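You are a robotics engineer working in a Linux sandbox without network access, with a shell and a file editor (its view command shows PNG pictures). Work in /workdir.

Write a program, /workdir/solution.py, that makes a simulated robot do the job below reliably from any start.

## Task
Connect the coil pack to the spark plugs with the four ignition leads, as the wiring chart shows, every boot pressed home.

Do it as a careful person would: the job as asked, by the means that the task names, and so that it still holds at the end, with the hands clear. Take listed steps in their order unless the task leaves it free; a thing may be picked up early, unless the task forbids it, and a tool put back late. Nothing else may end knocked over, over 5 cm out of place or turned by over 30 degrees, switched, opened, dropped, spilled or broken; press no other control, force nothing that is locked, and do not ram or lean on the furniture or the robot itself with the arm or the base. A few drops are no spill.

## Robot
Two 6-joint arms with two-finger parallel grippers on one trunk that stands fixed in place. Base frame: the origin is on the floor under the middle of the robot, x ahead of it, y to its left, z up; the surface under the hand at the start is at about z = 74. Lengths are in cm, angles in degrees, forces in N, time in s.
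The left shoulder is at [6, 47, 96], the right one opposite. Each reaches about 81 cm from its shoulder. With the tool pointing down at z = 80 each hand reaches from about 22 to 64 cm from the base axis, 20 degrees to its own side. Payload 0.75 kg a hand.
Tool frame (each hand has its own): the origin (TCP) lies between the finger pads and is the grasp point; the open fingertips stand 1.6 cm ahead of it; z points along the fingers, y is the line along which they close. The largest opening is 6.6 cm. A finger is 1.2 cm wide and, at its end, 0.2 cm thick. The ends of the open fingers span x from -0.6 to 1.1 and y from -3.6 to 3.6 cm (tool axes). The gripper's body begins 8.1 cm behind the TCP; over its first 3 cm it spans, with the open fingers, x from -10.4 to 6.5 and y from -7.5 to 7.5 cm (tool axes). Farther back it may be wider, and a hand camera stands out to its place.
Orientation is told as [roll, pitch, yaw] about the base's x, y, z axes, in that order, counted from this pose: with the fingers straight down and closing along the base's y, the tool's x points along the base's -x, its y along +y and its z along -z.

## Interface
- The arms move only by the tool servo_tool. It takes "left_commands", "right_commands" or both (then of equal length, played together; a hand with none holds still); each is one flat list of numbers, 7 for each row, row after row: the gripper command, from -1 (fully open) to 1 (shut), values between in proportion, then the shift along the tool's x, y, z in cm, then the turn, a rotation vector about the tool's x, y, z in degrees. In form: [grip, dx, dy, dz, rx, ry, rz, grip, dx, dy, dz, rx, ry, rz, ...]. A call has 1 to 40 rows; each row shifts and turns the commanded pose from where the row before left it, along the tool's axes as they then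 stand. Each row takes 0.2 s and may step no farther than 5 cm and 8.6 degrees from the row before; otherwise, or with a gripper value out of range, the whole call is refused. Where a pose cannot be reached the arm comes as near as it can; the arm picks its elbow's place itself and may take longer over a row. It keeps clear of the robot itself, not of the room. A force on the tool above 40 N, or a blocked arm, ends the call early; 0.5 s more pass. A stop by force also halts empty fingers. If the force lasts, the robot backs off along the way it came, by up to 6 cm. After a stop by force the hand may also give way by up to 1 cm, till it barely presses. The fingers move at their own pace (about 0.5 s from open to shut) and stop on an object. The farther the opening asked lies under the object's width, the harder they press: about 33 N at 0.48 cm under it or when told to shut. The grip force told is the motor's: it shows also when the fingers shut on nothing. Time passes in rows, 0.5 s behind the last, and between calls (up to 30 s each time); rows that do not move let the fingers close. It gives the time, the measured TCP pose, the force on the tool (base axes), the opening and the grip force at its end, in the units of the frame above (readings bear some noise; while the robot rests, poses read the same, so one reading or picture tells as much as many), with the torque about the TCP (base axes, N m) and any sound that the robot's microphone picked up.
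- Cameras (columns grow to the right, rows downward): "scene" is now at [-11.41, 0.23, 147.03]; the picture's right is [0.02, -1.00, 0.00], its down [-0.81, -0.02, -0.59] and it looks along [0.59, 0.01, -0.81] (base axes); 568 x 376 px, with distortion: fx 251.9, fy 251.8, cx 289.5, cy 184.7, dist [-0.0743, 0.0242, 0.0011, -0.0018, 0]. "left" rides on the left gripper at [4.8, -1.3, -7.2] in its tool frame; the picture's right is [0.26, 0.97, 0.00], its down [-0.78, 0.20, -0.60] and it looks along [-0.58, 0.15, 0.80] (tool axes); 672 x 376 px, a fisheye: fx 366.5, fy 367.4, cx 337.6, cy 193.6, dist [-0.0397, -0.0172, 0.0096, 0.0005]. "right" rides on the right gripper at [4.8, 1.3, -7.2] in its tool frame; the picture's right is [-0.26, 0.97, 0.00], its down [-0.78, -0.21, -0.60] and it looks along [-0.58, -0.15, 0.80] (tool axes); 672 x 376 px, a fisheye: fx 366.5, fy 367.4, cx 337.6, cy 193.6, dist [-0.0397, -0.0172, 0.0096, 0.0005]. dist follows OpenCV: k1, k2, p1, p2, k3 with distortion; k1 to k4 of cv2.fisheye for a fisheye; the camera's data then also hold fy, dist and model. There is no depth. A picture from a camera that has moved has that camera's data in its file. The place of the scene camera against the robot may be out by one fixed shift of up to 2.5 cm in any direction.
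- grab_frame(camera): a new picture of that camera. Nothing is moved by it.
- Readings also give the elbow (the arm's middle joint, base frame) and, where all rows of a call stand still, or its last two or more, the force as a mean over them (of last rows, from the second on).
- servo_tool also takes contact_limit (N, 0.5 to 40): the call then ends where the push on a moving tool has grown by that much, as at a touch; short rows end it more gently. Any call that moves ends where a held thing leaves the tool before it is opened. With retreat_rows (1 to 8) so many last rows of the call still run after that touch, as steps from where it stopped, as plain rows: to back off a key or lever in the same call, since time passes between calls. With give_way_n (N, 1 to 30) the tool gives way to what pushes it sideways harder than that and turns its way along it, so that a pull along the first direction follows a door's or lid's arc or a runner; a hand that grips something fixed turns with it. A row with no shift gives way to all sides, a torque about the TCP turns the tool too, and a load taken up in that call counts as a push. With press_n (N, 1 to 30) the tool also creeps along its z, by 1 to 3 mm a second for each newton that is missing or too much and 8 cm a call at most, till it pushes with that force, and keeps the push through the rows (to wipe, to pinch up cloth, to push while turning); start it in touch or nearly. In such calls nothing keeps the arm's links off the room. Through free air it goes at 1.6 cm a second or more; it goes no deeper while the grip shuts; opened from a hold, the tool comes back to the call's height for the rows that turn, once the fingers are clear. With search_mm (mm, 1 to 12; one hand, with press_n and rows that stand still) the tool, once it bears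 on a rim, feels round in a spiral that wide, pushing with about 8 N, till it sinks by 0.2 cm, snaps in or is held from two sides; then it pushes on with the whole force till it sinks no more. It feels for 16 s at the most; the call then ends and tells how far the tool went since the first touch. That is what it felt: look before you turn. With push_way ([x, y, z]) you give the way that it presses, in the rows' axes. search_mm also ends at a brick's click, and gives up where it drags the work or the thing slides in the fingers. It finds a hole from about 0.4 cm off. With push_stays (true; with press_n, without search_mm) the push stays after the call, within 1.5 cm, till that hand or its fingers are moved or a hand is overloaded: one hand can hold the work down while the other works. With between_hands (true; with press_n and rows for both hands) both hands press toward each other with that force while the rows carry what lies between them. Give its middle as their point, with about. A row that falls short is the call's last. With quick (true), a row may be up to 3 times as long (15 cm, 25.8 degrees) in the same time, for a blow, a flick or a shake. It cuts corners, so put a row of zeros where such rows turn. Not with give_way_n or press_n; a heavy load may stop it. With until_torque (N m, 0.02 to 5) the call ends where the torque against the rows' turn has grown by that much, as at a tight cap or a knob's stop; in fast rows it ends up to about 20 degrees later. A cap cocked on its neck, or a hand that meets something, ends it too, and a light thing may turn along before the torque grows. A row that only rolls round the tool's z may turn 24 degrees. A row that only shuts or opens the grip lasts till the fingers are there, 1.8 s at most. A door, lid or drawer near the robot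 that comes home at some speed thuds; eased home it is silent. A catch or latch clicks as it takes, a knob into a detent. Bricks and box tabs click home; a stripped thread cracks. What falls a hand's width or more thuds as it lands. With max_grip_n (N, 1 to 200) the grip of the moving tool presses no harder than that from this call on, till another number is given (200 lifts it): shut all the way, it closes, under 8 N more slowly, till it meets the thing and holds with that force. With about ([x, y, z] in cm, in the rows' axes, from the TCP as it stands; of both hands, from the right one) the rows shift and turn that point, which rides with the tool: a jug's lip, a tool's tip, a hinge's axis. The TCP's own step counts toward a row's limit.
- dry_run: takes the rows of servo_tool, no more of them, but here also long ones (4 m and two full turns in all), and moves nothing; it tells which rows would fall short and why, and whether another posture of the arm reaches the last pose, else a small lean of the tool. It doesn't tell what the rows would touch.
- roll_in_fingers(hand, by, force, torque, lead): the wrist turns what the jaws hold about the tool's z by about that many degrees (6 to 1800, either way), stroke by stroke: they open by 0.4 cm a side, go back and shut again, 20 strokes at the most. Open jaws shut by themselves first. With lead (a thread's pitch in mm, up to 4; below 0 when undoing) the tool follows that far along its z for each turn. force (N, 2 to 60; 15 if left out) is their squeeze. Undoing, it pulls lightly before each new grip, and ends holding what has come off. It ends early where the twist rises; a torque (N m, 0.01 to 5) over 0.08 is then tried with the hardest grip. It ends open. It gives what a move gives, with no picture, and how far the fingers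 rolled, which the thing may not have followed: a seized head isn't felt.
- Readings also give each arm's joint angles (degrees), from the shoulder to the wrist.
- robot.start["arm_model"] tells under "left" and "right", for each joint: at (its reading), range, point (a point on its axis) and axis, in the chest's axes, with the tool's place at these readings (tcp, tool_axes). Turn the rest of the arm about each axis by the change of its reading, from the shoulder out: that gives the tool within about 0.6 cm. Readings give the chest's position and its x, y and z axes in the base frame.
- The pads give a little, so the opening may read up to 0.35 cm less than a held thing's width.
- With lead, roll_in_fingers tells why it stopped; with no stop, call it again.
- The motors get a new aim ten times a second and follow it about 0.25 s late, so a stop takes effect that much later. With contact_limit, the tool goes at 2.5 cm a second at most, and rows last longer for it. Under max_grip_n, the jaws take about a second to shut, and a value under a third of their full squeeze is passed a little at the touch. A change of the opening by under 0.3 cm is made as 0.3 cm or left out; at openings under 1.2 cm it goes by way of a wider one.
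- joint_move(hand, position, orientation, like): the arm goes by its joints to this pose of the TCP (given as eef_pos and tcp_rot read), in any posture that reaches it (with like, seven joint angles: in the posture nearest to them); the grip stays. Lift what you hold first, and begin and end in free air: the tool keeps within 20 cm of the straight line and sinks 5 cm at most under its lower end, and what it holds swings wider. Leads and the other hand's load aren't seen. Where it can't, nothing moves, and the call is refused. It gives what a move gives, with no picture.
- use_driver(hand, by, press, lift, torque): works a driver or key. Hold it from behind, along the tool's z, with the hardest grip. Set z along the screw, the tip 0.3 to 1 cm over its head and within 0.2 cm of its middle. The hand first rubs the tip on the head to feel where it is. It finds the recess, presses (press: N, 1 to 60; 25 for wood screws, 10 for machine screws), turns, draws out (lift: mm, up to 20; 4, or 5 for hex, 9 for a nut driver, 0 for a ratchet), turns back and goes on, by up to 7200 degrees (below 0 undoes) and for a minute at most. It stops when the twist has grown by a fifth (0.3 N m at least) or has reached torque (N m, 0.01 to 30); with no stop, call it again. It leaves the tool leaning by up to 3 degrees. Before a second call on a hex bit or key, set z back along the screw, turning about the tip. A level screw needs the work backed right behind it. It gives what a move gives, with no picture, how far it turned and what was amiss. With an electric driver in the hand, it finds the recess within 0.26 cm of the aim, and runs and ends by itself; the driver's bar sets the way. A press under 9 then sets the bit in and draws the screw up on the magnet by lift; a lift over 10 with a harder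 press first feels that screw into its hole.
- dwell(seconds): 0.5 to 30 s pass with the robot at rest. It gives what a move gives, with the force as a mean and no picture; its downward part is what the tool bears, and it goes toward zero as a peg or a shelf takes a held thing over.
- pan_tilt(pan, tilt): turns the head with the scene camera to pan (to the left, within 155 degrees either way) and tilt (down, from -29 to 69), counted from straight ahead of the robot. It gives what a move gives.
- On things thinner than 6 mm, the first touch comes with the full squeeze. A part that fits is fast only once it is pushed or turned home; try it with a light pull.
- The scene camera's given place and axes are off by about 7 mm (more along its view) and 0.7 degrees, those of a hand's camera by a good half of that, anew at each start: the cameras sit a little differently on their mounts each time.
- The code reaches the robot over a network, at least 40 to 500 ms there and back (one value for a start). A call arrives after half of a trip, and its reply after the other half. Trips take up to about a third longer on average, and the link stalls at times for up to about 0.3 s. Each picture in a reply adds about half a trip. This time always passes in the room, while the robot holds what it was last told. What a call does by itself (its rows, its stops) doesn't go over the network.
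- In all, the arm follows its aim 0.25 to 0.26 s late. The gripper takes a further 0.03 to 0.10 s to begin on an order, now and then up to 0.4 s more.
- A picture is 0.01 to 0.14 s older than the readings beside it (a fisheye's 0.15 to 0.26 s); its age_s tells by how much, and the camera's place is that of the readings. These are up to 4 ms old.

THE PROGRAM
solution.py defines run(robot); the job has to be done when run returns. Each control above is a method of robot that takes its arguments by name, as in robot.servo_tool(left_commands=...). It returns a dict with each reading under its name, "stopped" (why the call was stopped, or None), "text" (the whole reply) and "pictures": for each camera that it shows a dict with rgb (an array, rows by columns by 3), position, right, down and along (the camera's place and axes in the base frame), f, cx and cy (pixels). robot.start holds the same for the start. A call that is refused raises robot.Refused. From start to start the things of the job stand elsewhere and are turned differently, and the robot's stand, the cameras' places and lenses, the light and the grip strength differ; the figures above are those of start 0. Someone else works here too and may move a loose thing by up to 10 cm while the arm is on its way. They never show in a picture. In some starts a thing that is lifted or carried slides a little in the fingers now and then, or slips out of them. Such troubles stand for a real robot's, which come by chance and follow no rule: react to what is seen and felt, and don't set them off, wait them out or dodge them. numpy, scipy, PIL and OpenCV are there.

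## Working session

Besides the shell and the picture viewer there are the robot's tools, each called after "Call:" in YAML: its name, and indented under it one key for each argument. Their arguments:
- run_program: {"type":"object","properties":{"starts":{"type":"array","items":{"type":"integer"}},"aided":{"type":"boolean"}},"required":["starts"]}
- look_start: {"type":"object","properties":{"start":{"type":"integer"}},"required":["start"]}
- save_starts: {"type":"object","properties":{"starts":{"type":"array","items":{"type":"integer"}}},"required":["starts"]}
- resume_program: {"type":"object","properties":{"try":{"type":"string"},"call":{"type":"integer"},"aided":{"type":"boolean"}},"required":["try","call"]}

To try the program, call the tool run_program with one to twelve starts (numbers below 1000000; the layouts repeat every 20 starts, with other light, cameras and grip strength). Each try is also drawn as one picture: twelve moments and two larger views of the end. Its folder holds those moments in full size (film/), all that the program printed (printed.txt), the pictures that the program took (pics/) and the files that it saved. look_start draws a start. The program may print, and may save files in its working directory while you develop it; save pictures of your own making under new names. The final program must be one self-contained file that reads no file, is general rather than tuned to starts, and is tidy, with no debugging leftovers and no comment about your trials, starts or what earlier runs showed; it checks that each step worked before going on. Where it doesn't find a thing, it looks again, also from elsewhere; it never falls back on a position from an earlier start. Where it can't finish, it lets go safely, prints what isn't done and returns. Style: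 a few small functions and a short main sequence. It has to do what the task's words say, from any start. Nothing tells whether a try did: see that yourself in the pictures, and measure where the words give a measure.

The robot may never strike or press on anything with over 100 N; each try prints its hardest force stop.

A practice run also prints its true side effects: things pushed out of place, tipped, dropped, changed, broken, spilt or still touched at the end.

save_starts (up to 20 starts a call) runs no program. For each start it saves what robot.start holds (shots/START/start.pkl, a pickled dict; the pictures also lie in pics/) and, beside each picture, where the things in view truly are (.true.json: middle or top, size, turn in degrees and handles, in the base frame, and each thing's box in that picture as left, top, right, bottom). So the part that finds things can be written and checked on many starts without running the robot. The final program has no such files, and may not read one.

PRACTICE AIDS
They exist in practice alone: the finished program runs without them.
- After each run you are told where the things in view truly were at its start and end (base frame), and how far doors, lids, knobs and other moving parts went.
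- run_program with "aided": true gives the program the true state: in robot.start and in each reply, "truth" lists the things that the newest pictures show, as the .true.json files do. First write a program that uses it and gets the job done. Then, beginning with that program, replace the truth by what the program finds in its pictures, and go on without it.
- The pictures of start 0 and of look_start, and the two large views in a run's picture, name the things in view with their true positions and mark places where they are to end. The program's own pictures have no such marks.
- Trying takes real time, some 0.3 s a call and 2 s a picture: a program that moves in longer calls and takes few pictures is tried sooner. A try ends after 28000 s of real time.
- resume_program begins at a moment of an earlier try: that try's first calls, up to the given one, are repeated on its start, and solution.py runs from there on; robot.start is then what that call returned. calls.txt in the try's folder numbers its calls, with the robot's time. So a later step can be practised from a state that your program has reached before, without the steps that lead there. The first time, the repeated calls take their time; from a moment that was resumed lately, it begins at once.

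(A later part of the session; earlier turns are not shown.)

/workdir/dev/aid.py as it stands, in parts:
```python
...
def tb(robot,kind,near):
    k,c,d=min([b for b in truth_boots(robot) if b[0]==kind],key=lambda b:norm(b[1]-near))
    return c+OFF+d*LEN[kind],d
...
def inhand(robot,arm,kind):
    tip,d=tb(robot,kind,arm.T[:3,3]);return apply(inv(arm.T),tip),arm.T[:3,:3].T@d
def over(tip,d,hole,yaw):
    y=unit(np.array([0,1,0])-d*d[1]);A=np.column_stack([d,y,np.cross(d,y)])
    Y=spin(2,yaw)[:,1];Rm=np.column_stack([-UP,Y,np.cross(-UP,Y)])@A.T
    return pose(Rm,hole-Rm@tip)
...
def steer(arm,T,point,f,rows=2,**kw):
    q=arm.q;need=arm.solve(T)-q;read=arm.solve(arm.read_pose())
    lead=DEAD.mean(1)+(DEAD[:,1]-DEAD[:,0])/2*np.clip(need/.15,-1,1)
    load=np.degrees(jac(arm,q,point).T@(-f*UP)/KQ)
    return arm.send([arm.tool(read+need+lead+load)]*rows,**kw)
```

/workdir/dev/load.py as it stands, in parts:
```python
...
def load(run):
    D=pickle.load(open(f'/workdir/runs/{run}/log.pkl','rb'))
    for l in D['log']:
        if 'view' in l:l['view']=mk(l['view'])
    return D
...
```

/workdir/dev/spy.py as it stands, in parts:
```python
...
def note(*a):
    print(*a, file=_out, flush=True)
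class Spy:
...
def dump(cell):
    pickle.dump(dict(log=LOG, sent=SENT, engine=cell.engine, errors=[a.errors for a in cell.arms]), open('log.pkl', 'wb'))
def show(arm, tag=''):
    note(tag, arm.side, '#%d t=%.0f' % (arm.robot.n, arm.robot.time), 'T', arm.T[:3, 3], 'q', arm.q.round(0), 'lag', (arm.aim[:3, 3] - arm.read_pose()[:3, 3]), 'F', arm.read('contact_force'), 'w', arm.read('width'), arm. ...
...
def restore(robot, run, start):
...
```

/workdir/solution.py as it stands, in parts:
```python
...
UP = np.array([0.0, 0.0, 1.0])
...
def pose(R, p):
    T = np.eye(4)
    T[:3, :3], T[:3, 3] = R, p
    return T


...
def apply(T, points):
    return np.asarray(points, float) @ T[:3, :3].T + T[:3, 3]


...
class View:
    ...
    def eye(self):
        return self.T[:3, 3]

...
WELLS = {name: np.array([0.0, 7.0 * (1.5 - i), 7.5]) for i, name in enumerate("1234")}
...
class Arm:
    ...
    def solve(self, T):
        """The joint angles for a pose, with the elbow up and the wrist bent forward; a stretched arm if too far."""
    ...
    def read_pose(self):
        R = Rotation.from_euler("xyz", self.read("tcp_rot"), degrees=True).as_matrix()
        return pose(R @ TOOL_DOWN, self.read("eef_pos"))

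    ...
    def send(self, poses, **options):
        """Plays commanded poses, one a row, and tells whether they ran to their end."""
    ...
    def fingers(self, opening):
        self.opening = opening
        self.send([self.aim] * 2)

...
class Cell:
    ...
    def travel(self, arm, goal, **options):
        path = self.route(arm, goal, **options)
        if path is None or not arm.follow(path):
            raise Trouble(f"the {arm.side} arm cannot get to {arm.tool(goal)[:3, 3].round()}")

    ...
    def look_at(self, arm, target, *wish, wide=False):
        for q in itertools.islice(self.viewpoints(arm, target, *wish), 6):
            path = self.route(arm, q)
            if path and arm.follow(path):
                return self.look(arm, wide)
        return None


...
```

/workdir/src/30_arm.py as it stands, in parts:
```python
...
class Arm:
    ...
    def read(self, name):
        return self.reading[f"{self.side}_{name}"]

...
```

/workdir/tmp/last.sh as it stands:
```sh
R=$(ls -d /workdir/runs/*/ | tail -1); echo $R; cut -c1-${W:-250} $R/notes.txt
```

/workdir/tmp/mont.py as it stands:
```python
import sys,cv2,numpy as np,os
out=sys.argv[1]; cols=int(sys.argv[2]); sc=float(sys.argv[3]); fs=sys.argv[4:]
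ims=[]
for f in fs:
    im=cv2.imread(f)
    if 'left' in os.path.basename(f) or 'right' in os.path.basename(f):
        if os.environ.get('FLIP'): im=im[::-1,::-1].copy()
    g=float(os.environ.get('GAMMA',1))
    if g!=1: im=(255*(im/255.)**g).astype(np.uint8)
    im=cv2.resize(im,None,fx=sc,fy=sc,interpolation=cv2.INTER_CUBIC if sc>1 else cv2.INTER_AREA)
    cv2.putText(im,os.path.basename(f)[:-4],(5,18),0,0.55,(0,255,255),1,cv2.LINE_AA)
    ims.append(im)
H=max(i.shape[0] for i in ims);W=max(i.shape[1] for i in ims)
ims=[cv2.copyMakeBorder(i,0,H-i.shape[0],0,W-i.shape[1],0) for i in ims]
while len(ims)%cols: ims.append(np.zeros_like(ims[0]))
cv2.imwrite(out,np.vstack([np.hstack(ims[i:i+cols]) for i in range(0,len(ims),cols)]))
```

```bash
cd /workdir; W=330 sh tmp/last.sh
```

```text
/workdir/runs/010_start0/
start tip [-0.03 -0.02 -1.19] d [-0.06 -0.04 -1.  ] grey [ 3.89 -2.48  0.03] [-0.15 -0.09 -0.98] dq [ 0.04  0.02 -0.06  0.31  0.04 -0.22] F [-3.7, -2.2, 1.4] [0.13, -0.22, 0.07] w 2.45 [ 5.54 -0.01  3.69] [ 0.87 -0.01  0.49]
f=0 tip [ 0.03 -0.03 -1.1 ] d [-0.01 -0.01 -1.  ] grey [ 3.66 -2.6   0.04] [-0.16 -0.1  -0.98] dq [ 0.3   0.18  0.41 -0.35  0.51  0.22] F [-1.7, -1.8, 5.1] [-0.24, 0.34, 0.08] w 2.45 [ 5.53 -0.06  3.64] [ 0.88 -0.01  0.47]
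f=0 tip [-0.07 -0.03 -1.1 ] d [-0.01 -0.01 -1.  ] grey [ 3.63 -2.72  0.04] [-0.17 -0.11 -0.98] dq [ 0.26  0.18  0.33 -0.62  0.45  0.49] F [0.6, -0.9, 2.6] [-0.15, 0.25, 0.12] w 2.45 [ 5.57 -0.01  3.58] [ 0.89 -0.01  0.46]
f=0 tip [-0.12 -0.16 -1.2 ] d [-0.03 -0.02 -1.  ] grey [ 3.51 -2.75  0.05] [-0.19 -0.13 -0.97] dq [0.27 0.71 0.22 0.03 1.13 0.33] F [-3.2, -1.3, 6.0] [-0.38, 0.4, 0.03] w 2.45 [ 5.69 -0.1   3.48] [ 0.9  -0.02  0.43]
f=3 tip [-0.27 -0.19 -1.7 ] d [-0.04 -0.03 -1.  ] grey [ 3.51 -2.75  0.05] [-0.19 -0.13 -0.97] dq [0.45 0.53 0.45 0.51 0.02 0.09] F [3.8, 1.1, 4.0] [-0.19, 0.13, 0.19] w 2.45 [ 5.77 -0.05  3.31] [ 0.92 -0.02  0.39]
f=0 tip [-0.27 -0.19 -1.7 ] d [-0.04 -0.03 -1.  ] grey [ 3.51 -2.75  0.05] [-0.19 -0.13 -0.97] dq [ 0.36  0.64  0.11 -0.1   0.58  0.53] F [0.0, -0.1, 5.0] [-0.27, 0.23, -0.02] w 2.45 [ 5.88 -0.04  3.02] [ 0.94 -0.02  0.34]
f=3 tip [-0.27 -0.2  -1.7 ] d [-0.04 -0.03 -1.  ] grey [ 3.51 -2.75  0.05] [-0.19 -0.13 -0.97] dq [ 0.3   1.11  0.55 -0.26  0.24  0.81] F [0.5, 1.3, 7.3] [-0.32, 0.21, -0.04] w 2.45 [ 5.94 -0.04  2.72] [ 0.96 -0.02  0.29]
f=6 tip [-0.27 -0.2  -1.8 ] d [-0.04 -0.03 -1.  ] grey [ 3.51 -2.75  0.05] [-0.19 -0.13 -0.97] dq [0.39 1.73 0.94 0.02 0.13 0.78] F [1.5, 0.4, 11.4] [-0.31, 0.18, -0.02] w 2.45 [ 6.07 -0.05  2.46] [ 0.97 -0.03  0.25]
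f=9 tip [-0.12 -0.17 -2.1 ] d [-0.03 -0.02 -1.  ] grey [ 3.53 -2.72  0.04] [-0.17 -0.11 -0.98] dq [ 0.21  1.7   1.34  0.17 -0.89  1.06] F [3.7, 4.5, 13.0] [-0.25, 0.02, -0.06] w 2.45 [ 6.07 -0.11  2.34] [ 0.97 -0.03  0.23]
f=9 tip [-0.12 -0.17 -2.3 ] d [-0.03 -0.02 -1.  ] grey [ 3.56 -2.6   0.04] [-0.16 -0.1  -0.98] dq [ 0.44  1.85  1.05  0.82 -1.13  0.74] F [0.8, 0.1, 15.5] [-0.39, 0.04, -0.01] w 2.45 [ 6.14 -0.15  2.16] [ 0.98 -0.04  0.21]
f=9 tip [-0.07 -0.13 -2.5 ] d [-0.01 -0.01 -1.  ] grey [ 3.59 -2.58  0.03] [-0.15 -0.09 -0.98] dq [ 0.42  1.75  0.73  0.72 -1.17  0.74] F [-1.8, -2.1, 15.0] [-0.47, 0.04, -0.05] w 2.45 [ 6.1  -0.18  2.03] [ 0.98 -0.04  0.2 ]
f=9 tip [-0.07 -0.03 -2.6 ] d [-0.01 -0.01 -1.  ] grey [ 3.62 -2.57  0.02] [-0.13 -0.09 -0.99] dq [ 0.45  2.25  0.4   0.59 -0.68  0.88] F [-4.2, -6.4, 18.3] [-0.52, 0.05, -0.02] w 2.45 [ 6.12 -0.1   2.03] [ 0.98 -0.04  0.2 ]
f=12 tip [-0.07 -0.03 -2.7 ] d [-0.01 -0.01 -1.  ] grey [ 3.62 -2.47  0.02] [-0.13 -0.09 -0.99] dq [ 0.05  2.54  1.03  0.4  -1.68  1.1 ] F [-4.8, -4.4, 22.1] [-0.44, -0.01, -0.06] w 2.45 [ 6.15 -0.12  1.99] [ 0.98 -0.04  0.2 ]
f=15 tip [-0.07 -0.03 -2.7 ] d [-0.01 -0.01 -1.  ] grey [ 3.62 -2.57  0.02] [-0.13 -0.09 -0.99] dq [-0.2   3.1   1.34  0.45 -2.34  1.16] F [-3.9, -4.5, 24.5] [-0.23, -0.66, -0.07] w 2.45 [ 6.1  -0.11  1.98] [ 0.98 -0.04  0.2 ]
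f=18 tip [-0.07 -0.03 -2.8 ] d [-0.01 -0.01 -1.  ] grey [ 3.62 -2.47  0.02] [-0.13 -0.09 -0.99] dq [-0.28  3.57  1.76  0.94 -2.88  1.32] F [-4.0, -3.6, 26.9] [-0.1, -0.99, -0.02] w 2.45 [ 6.13 -0.07  1.98] [ 0.98 -0.04  0.2 ]
f=21 tip [-0.07 -0.03 -3.3 ] d [-0.01 -0.01 -1.  ] grey [ 3.52 -2.47  0.02] [-0.13 -0.09 -0.99] dq [-0.19  3.87  2.01  1.25 -2.72  1.16] F [0.6, 1.3, 27.9] [0.02, -0.91, -0.16] w 2.45 [ 6.09 -0.09  2.16] [ 0.97 -0.04  0.22]
f=18 tip [-0.07 -0.03 -3.5 ] d [-0.01 -0.01 -1.  ] grey [ 3.52 -2.47  0.02] [-0.13 -0.09 -0.99] dq [-0.22  3.5   1.84  0.66 -2.43  1.26] F [-2.8, -3.7, 27.5] [-0.17, -0.61, 0.05] w 2.45 [ 6.07 -0.13  2.19] [ 0.97 -0.04  0.23]
f=18 tip [-0.07 -0.03 -3.6 ] d [-0.01 -0.01 -1.  ] grey [ 3.52 -2.47  0.02] [-0.13 -0.09 -0.99] dq [-0.32  3.52  1.77  0.76 -3.01  1.33] F [-4.4, -3.0, 28.0] [-0.09, -0.82, -0.04] w 2.45 [ 6.11 -0.1   2.2 ] [ 0.97 -0.04  0.23]
f=21 tip [-0.07 -0.03 -3.9 ] d [-0.01 -0.01 -1.  ] grey [ 3.52 -2.47  0.02] [-0.13 -0.09 -0.99] dq [-0.32  3.87  2.14  1.12 -3.26  1.16] F [-2.5, -0.7, 29.9] [-0.1, -1.02, -0.18] w 2.45 [ 6.12 -0.15  2.29] [ 0.97 -0.05  0.24]
f=21 tip [-0.07 -0.03 -4.  ] d [-0.01 -0.01 -1.  ] grey [ 3.52 -2.47  0.02] [-0.13 -0.09 -0.99] dq [-0.17  3.91  2.06  1.18 -3.36  1.16] F [-1.5, -0.8, 29.2] [-0.12, -1.03, -0.16] w 2.45 [ 5.99 -0.13  2.32] [ 0.97 -0.05  0.25]
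f=24 tip [-0.07 -0.03 -4.5 ] d [-0.01 -0.01 -1.  ] grey [ 3.52 -2.47  0.02] [-0.13 -0.09 -0.99] dq [-0.26  4.28  2.57  1.09 -3.4   1.25] F [0.8, 0.9, 31.7] [-0.07, -1.14, 0.0] w 2.45 [ 6.03 -0.17  2.47] [ 0.96 -0.05  0.28]
f=21 tip [-0.07 -0.03 -4.6 ] d [-0.01 -0.01 -1.  ] grey [ 3.52 -2.47  0.02] [-0.13 -0.09 -0.99] dq [-0.29  3.92  2.29  1.03 -3.29  1.36] F [-0.7, -0.1, 30.6] [0.0, -1.02, -0.21] w 2.48 [ 5.96 -0.17  2.49] [ 0.96 -0.05  0.28]
   call 23 servo_tool {} {'heard': 'snap'}
f=24 tip [-0.07 -0.03 -4.8 ] d [-0.01 -0.01 -1.  ] grey [ 3.42 -2.47  0.02] [-0.13 -0.09 -0.99] dq [-0.26  4.34  2.47  1.01 -4.11  1.3 ] F [0.5, -1.3, 33.0] [-0.03, -1.1, 0.05] w 2.48 [ 5.97 -0.17  2.57] [ 0.95 -0.06  0.29]
f=24 tip [-0.07 -0.03 -4.8 ] d [-0.01 -0.01 -1.  ] grey [ 3.42 -2.47  0.02] [-0.13 -0.09 -0.99] dq [-0.32  4.28  2.57  1.37 -4.66  0.98] F [-4.7, -2.0, 33.9] [-0.08, -1.02, -0.22] w 2.48 [ 5.96 -0.2   2.53] [ 0.95 -0.06  0.29]
f=27 tip [-0.07 -0.03 -4.8 ] d [-0.01 -0.01 -1.  ] grey [ 3.42 -2.47  0.02] [-0.13 -0.09 -0.99] dq [-0.4   4.74  2.84  1.11 -4.93  1.36] F [-3.9, -1.9, 36.8] [0.01, -1.22, -0.11] w 2.48 [ 5.81 -0.2   2.54] [ 0.95 -0.07  0.3 ]
   call 26 servo_tool {} {'stopped': 'stopped in row 2 (right hand): the force on the tool passed its limit at 52 N (the readings are from after the stop); the commanded pose is now the measured one'}
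f=30 tip [-0.07 -0.03 -4.8 ] d [-0.01 -0.01 -1.  ] grey [ 3.42 -2.47  0.02] [-0.13 -0.09 -0.99] dq [0. 0. 0. 0. 0. 0.] F [-1.1, -1.1, 2.5] [-0.23, 0.21, 0.04] w 2.48 [ 5.76 -0.3   2.59] [ 0.95 -0.07  0.31]
f=0 tip [-0.07 -0.03 -4.8 ] d [-0.01 -0.01 -1.  ] grey [ 3.42 -2.47  0.02] [-0.13 -0.09 -0.99] dq [-0.13 -0.23  0.27  0.21  0.38  0.48] F [3.8, 6.0, 0.1] [-0.48, 0.15, -0.12] w 2.48 [ 5.77 -0.29  2.58] [ 0.95 -0.06  0.29]
f=-3 tip [-0.07 -0.03 -4.8 ] d [-0.01 -0.01 -1.  ] grey [ 3.42 -2.47  0.02] [-0.13 -0.09 -0.99] dq [ 0.25 -0.61  0.08  0.28  1.07  0.14] F [10.3, 6.5, -6.1] [-0.21, 0.27, 0.07] w 2.48 [ 5.8  -0.29  2.51] [ 0.96 -0.06  0.28]
f=-6 tip [-0.07 -0.03 -4.7 ] d [-0.01 -0.01 -1.  ] grey [ 3.42 -2.47  0.02] [-0.13 -0.09 -0.99] dq [ 0.31 -1.09 -0.05 -0.1   1.73  0.53] F [8.3, 8.0, -9.0] [-0.45, 0.4, 0.0] w 2.48 [ 5.79 -0.29  2.36] [ 0.96 -0.06  0.26]
f=-9 tip [-0.07 -0.03 -4.7 ] d [-0.01 -0.01 -1.  ] grey [ 3.42 -2.47  0.02] [-0.13 -0.09 -0.99] dq [ 0.33 -1.27 -0.66 -0.07  2.72  0.53] F [6.0, 5.6, -11.3] [-0.48, 0.49, 0.14] w 2.45 [ 5.88 -0.28  2.25] [ 0.97 -0.06  0.23]
f=-12 tip [-0.06 -0.04 -3.9 ] d [-0.01 -0.01 -1.  ] grey [ 3.58 -2.43  0.01] [-0.1  -0.07 -0.99] dq [ 0.28 -1.26 -1.03 -0.28  2.32  0.59] F [-3.0, -1.6, -7.9] [-0.61, 0.56, 0.08] w 2.45 [ 5.97 -0.29  1.89] [ 0.98 -0.05  0.19]
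```

```bash
cd /workdir; ls runs/010_start0/pics; FLIP=1 GAMMA=0.7 python3 tmp/mont.py tmp/a.png 2 1.3 runs/010_start0/pics/*_left.png
```

```text
128_left.json
128_left.png
134_left.json
134_left.png
```

View /workdir/tmp/a.png

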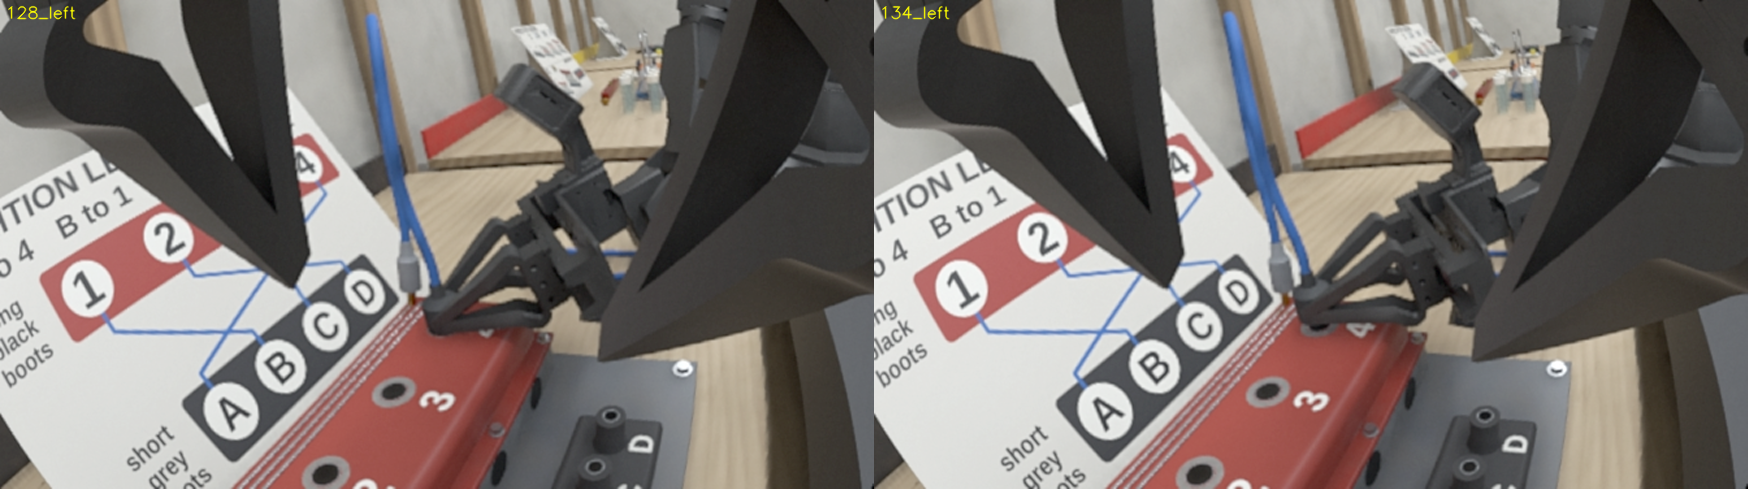

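```bash
cd /workdir; cat > tmp/k.py <<'EOF'
exec(open('/workdir/dev/load.py').read())
D=load('007_start0')
for l in D['log']:
    print(l['tag'],l['T'][:3,3],[(k,c,d) for k,c,d in l['truth'] if norm(c-l['T'][:3,3])<9])
EOF
python3 tmp/k.py; FLIP=1 GAMMA=0.6 python3 tmp/mont.py tmp/a.png 2 1.3 runs/007_start0/pics/067_right.png runs/007_start0/pics/075_right.png runs/007_start0/pics/078_right.png runs/007_start0/pics/092_right.png; cat shots/0/pics/*scene.true.json | head -60
```

```text
above [ 33.31 -22.67  80.82] [('black', array([ 29.5, -23.5,  75.3]), array([-0.96, -0.28, -0.  ])), ('grey', array([ 32.7, -27.6,  74.8]), array([-0.96, -0.28, -0.  ]))]
shut [ 33.06 -22.43  75.69] [('black', array([ 29.5, -23.5,  75.3]), array([-0.96, -0.29, -0.  ])), ('grey', array([ 32.7, -27.6,  74.8]), array([-0.96, -0.28, -0.  ]))]
lifted [ 32.92 -22.52  87.91] [('black', array([ 29.4, -23.6,  87.5]), array([-0.96, -0.29, -0.  ]))]
watch [ 42.76 -10.66  90.19] [('black', array([ 42.7, -10.6,  87.1]), array([-0.01, -0.01, -1.  ])), ('grey', array([ 45.8, -13.4,  85.9]), array([-0.19, -0.12, -0.97]))]
own [ 43.44 -10.34  88.06] [('black', array([ 43.3, -10.4,  84.8]), array([-0.04, -0.03, -1.  ])), ('grey', array([ 46.9, -13. ,  83.5]), array([-0.19, -0.12, -0.97]))]
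watch [ 43.45 -10.35  88.06] [('black', array([ 43.3, -10.5,  84.8]), array([-0.04, -0.03, -1.  ])), ('grey', array([ 46.9, -13. ,  83.5]), array([-0.19, -0.12, -0.97]))]
own [ 43.59 -10.29  86.76] [('black', array([ 43.2, -10.4,  83.8]), array([-0.07, -0.05, -1.  ])), ('grey', array([ 47.2, -12.8,  83.5]), array([-0.14, -0.1 , -0.98]))]
watch [ 43.6  -10.29  86.76] [('black', array([ 43.2, -10.4,  83.8]), array([-0.07, -0.05, -1.  ])), ('grey', array([ 47.2, -12.8,  83.5]), array([-0.14, -0.1 , -0.98]))]
own [ 37.69 -13.77  90.49] []
watch [ 37.7  -13.77  90.49] []
{"time_s": 0.0, "things": [{"name": "blue ignition lead", "centre": [43.3, 34.2, 74.8], "corners": [[50.2, 33.2, 74.3], [36.3, 40.1, 75.3], [34.4, 35.0, 75.1], [49.4, 29.4, 74.5]], "top_z": 75.4, "box": [174, 162, 214, 197]}, {"name": "long black boot", "centre": [32.2, 41.9, 75.3], "size": [2.6, 2.6, 7.0], "yaw": -114.0, "tilt": 90, "foot_top_z": [73.9, 76.7], "box": [157, 191, 176, 211]}, {"name": "short grey boot", "centre": [31.6, 36.1, 74.9], "size": [1.7, 1.7, 4.0], "yaw": -112.0, "tilt": 85, "foot_top_z": [73.8, 75.9], "box": [178, 196, 189, 210]}, {"name": "blue ignition lead", "centre": [42.9, 29.5, 74.8], "corners": [[50.3, 27.7, 75.0], [50.1, 31.0, 75.1], [34.1, 31.6, 75.3], [34.4, 26.9, 74.8]], "top_z": 75.3, "box": [196, 161, 220, 197]}, {"name": "long black boot", "centre": [29.6, 31.4, 75.3], "size": [2.6, 2.6, 7.0], "yaw": -87.0, "tilt": 90, "foot_top_z": [74.0, 76.7], "box": [189, 197, 199, 220]}, {"name": "short grey boot", "centre": [31.4, 26.8, 74.8], "size": [1.7, 1.7, 4.0], "yaw": -88.0, "tilt": 90, "foot_top_z": [74.0, 75.7], "box": [206, 197, 213, 211]}, {"name": "blue ignition lead", "centre": [43.0, -22.0, 74.6], "corners": [[50.7, -21.8, 74.3], [49.5, -18.7, 74.4], [33.8, -22.2, 75.3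], [35.5, -26.7, 74.8]], "top_z": 75.4, "box": [339, 163, 368, 200]}, {"name": "long black boot", "centre": [29.5, -23.5, 75.3], "size": [2.6, 2.6, 7.0], "yaw": -74.0, "tilt": 90, "foot_top_z": [74.0, 76.6], "box": [354, 200, 368, 223]}, {"name": "short grey boot", "centre": [32.7, -27.6, 74.8], "size": [1.7, 1.7, 4.0], "yaw": -74.0, "tilt": 90, "foot_top_z": [74.0, 75.7], "box": [367, 197, 375, 210]}, {"name": "blue ignition lead", "centre": [35.9, -32.2, 74.6], "corners": [[43.2, -31.2, 74.4], [27.2, -29.4, 75.3], [27.4, -34.2, 74.8], [43.3, -34.5, 74.3]], "top_z": 75.4, "box": [373, 179, 396, 219]}, {"name": "long black boot", "centre": [22.7, -29.2, 75.3], "size": [2.6, 2.6, 7.0], "yaw": -93.0, "tilt": 90, "foot_top_z": [74.0, 76.6], "box": [377, 218, 386, 236]}, {"name": "short grey boot", "centre": [24.4, -34.1, 74.8], "size": [1.7, 1.7, 4.0], "yaw": -93.0, "tilt": 90, "foot_top_z": [74.0, 75.7], "box": [392, 218, 399, 234]}, {"name": "wiring chart", "centre": [62.4, -4.7, 87.3], "size": [42.0, 19.3, 26.5], "yaw": -92.0, "tilt": 0, "foot_top_z": [74.0, 100.5], "box": [245, 73, 368, 162]}]}
```

View /workdir/tmp/a.png

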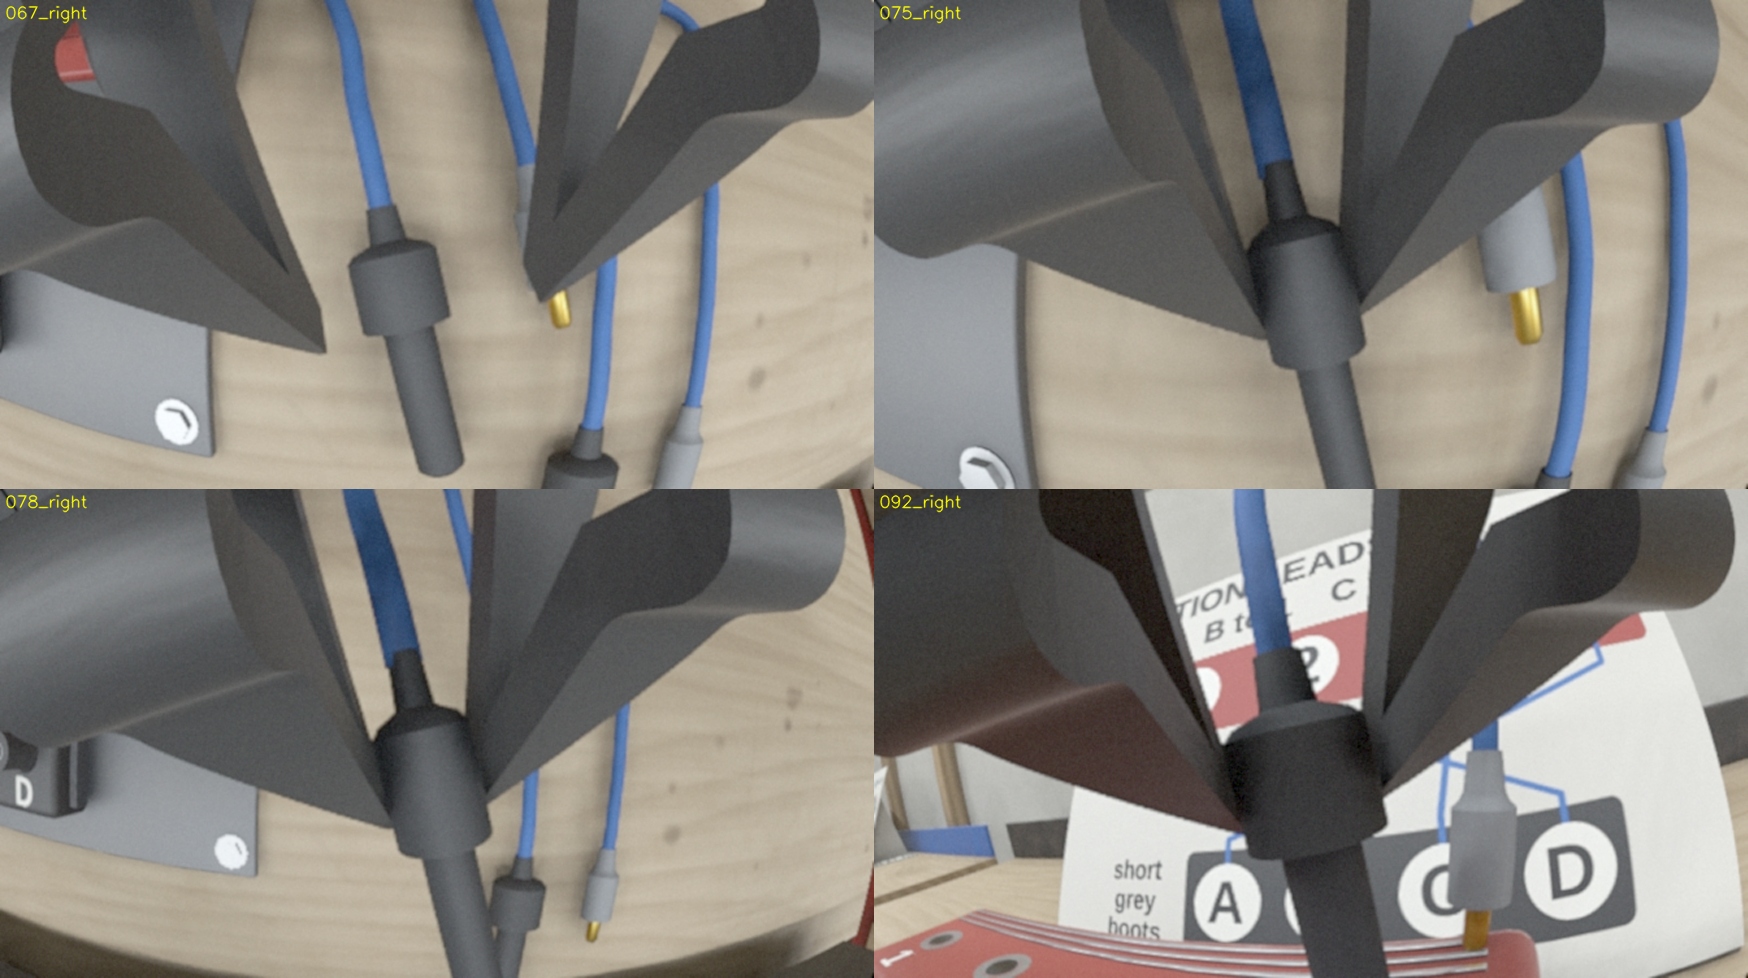

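```bash
cd /workdir; cat > dev/exp6.py <<'EOF'
def run(robot):
    robot=Spy(robot);cell=restore(robot,'007_start0',0);L,R=cell.arms
    hole=apply(cell.engine,WELLS['4']);yaw=-20
    def st(tag):
        t,d=tb(robot,'black',hole);g=tb(robot,'grey',hole);note(tag,'#%d'%robot.n,'tip',t-hole,'d',d,'grey',g[0]-hole,g[1],'dq',R.solve(R.aim)-R.solve(R.read_pose()),'F',R.read('contact_force'),R.read('wrist_torque'),'w',R.read('width'),*inhand(robot,R,'black'))
        return (t-hole)[2]
    try:
        R.send([R.aim]);robot.grab_frame(camera='scene');st('lifted')
        tip,d=inhand(robot,R,'black')
        cell.travel(R,R.solve(over(tip,d,hole+3*UP,yaw)));show(R,'hover')
        cell.look_at(L,hole+2*UP,-20,30,28);st('hover')
        tip,d=inhand(robot,R,'black')
        for z in (1.5,1,.6,.4,.4):
            steer(R,over(tip,d,hole+z*UP,yaw),tip,0);z=st('over')
        f=0
        for i in range(40):
            z=(apply(R.T,tip)-hole)[2]
            ok=steer(R,over(tip,d,hole+(z-.3)*UP,yaw),tip,f)
            st('f=%.0f'%f);z1=(apply(R.T,tip)-hole)[2]
            if not ok or R.reading.get('heard'):break
            f=f+3 if z-z1<.12 else max(0,f-3) if z-z1>.4 else f
            if f>28:break
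        robot.grab_frame(camera='left')
        steer(R,R.T,tip,0);st('relax');R.fingers(3.6);st('open')
        R.send([R.aim@pose(np.eye(3),[0,0,-k]) for k in(1,2,4,6,8)]);st('back')
        robot.grab_frame(camera='left');robot.grab_frame(camera='right')
    except Exception: note(traceback.format_exc())
    dump(cell)
EOF
cat src/[1-4]*.py dev/spy.py dev/aid.py dev/exp6.py > solution.py
```

```text
(no output)
```

Call:
resume_program:
  try: "007_start0"
  call: 60
  aided: true

```text
start 0: the program ran to its end; ended at 164 s after 57 calls; force stops 0; side effects: none; picture: runs/011_start0/film.png
truly, at the start (base frame, cm): blue ignition lead middle [43.3, 34.2, 74.8]; long black boot middle [32.2, 41.9, 75.3], turned -114.0 degrees; short grey boot middle [31.6, 36.1, 74.9], turned -112.0 degrees; blue ignition lead middle [42.9, 29.5, 74.8]; long black boot middle [29.6, 31.4, 75.3], turned -87.0 degrees; short grey boot middle [31.4, 26.8, 74.8], turned -88.0 degrees; blue ignition lead middle [43.0, -22.0, 74.6]; long black boot middle [29.5, -23.5, 75.3], turned -74.0 degrees; short grey boot middle [32.7, -27.6, 74.8], turned -74.0 degrees; blue ignition lead middle [35.9, -32.2, 74.6]; long black boot middle [22.7, -29.2, 75.3], turned -93.0 degrees; short grey boot middle [24.4, -34.1, 74.8], turned -93.0 degrees; wiring chart middle [62.4, -4.7, 87.3], turned -92.0 degrees
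truly, at the end (base frame, cm): blue ignition lead middle [43.3, 34.2, 74.8]; long black boot middle [32.2, 41.9, 75.3], turned -114.0 degrees; short grey boot middle [31.6, 36.1, 74.9], turned -112.0 degrees; blue ignition lead middle [42.9, 29.5, 74.8]; long black boot middle [29.6, 31.4, 75.3], turned -87.0 degrees; short grey boot middle [31.4, 26.8, 74.8], turned -88.0 degrees; blue ignition lead middle [48.1, -30.8, 74.6]; long black boot middle [42.8, -18.5, 75.3], turned -146.0 degrees; short grey boot middle [40.6, -21.9, 74.9], turned -151.0 degrees; blue ignition lead middle [35.9, -32.2, 74.6]; long black boot middle [22.7, -29.2, 75.3], turned -93.0 degrees; short grey boot middle [24.4, -34.1, 74.8], turned -93.0 degrees; wiring chart middle [62.4, -4.7, 87.3], turned -92.0 degrees
```

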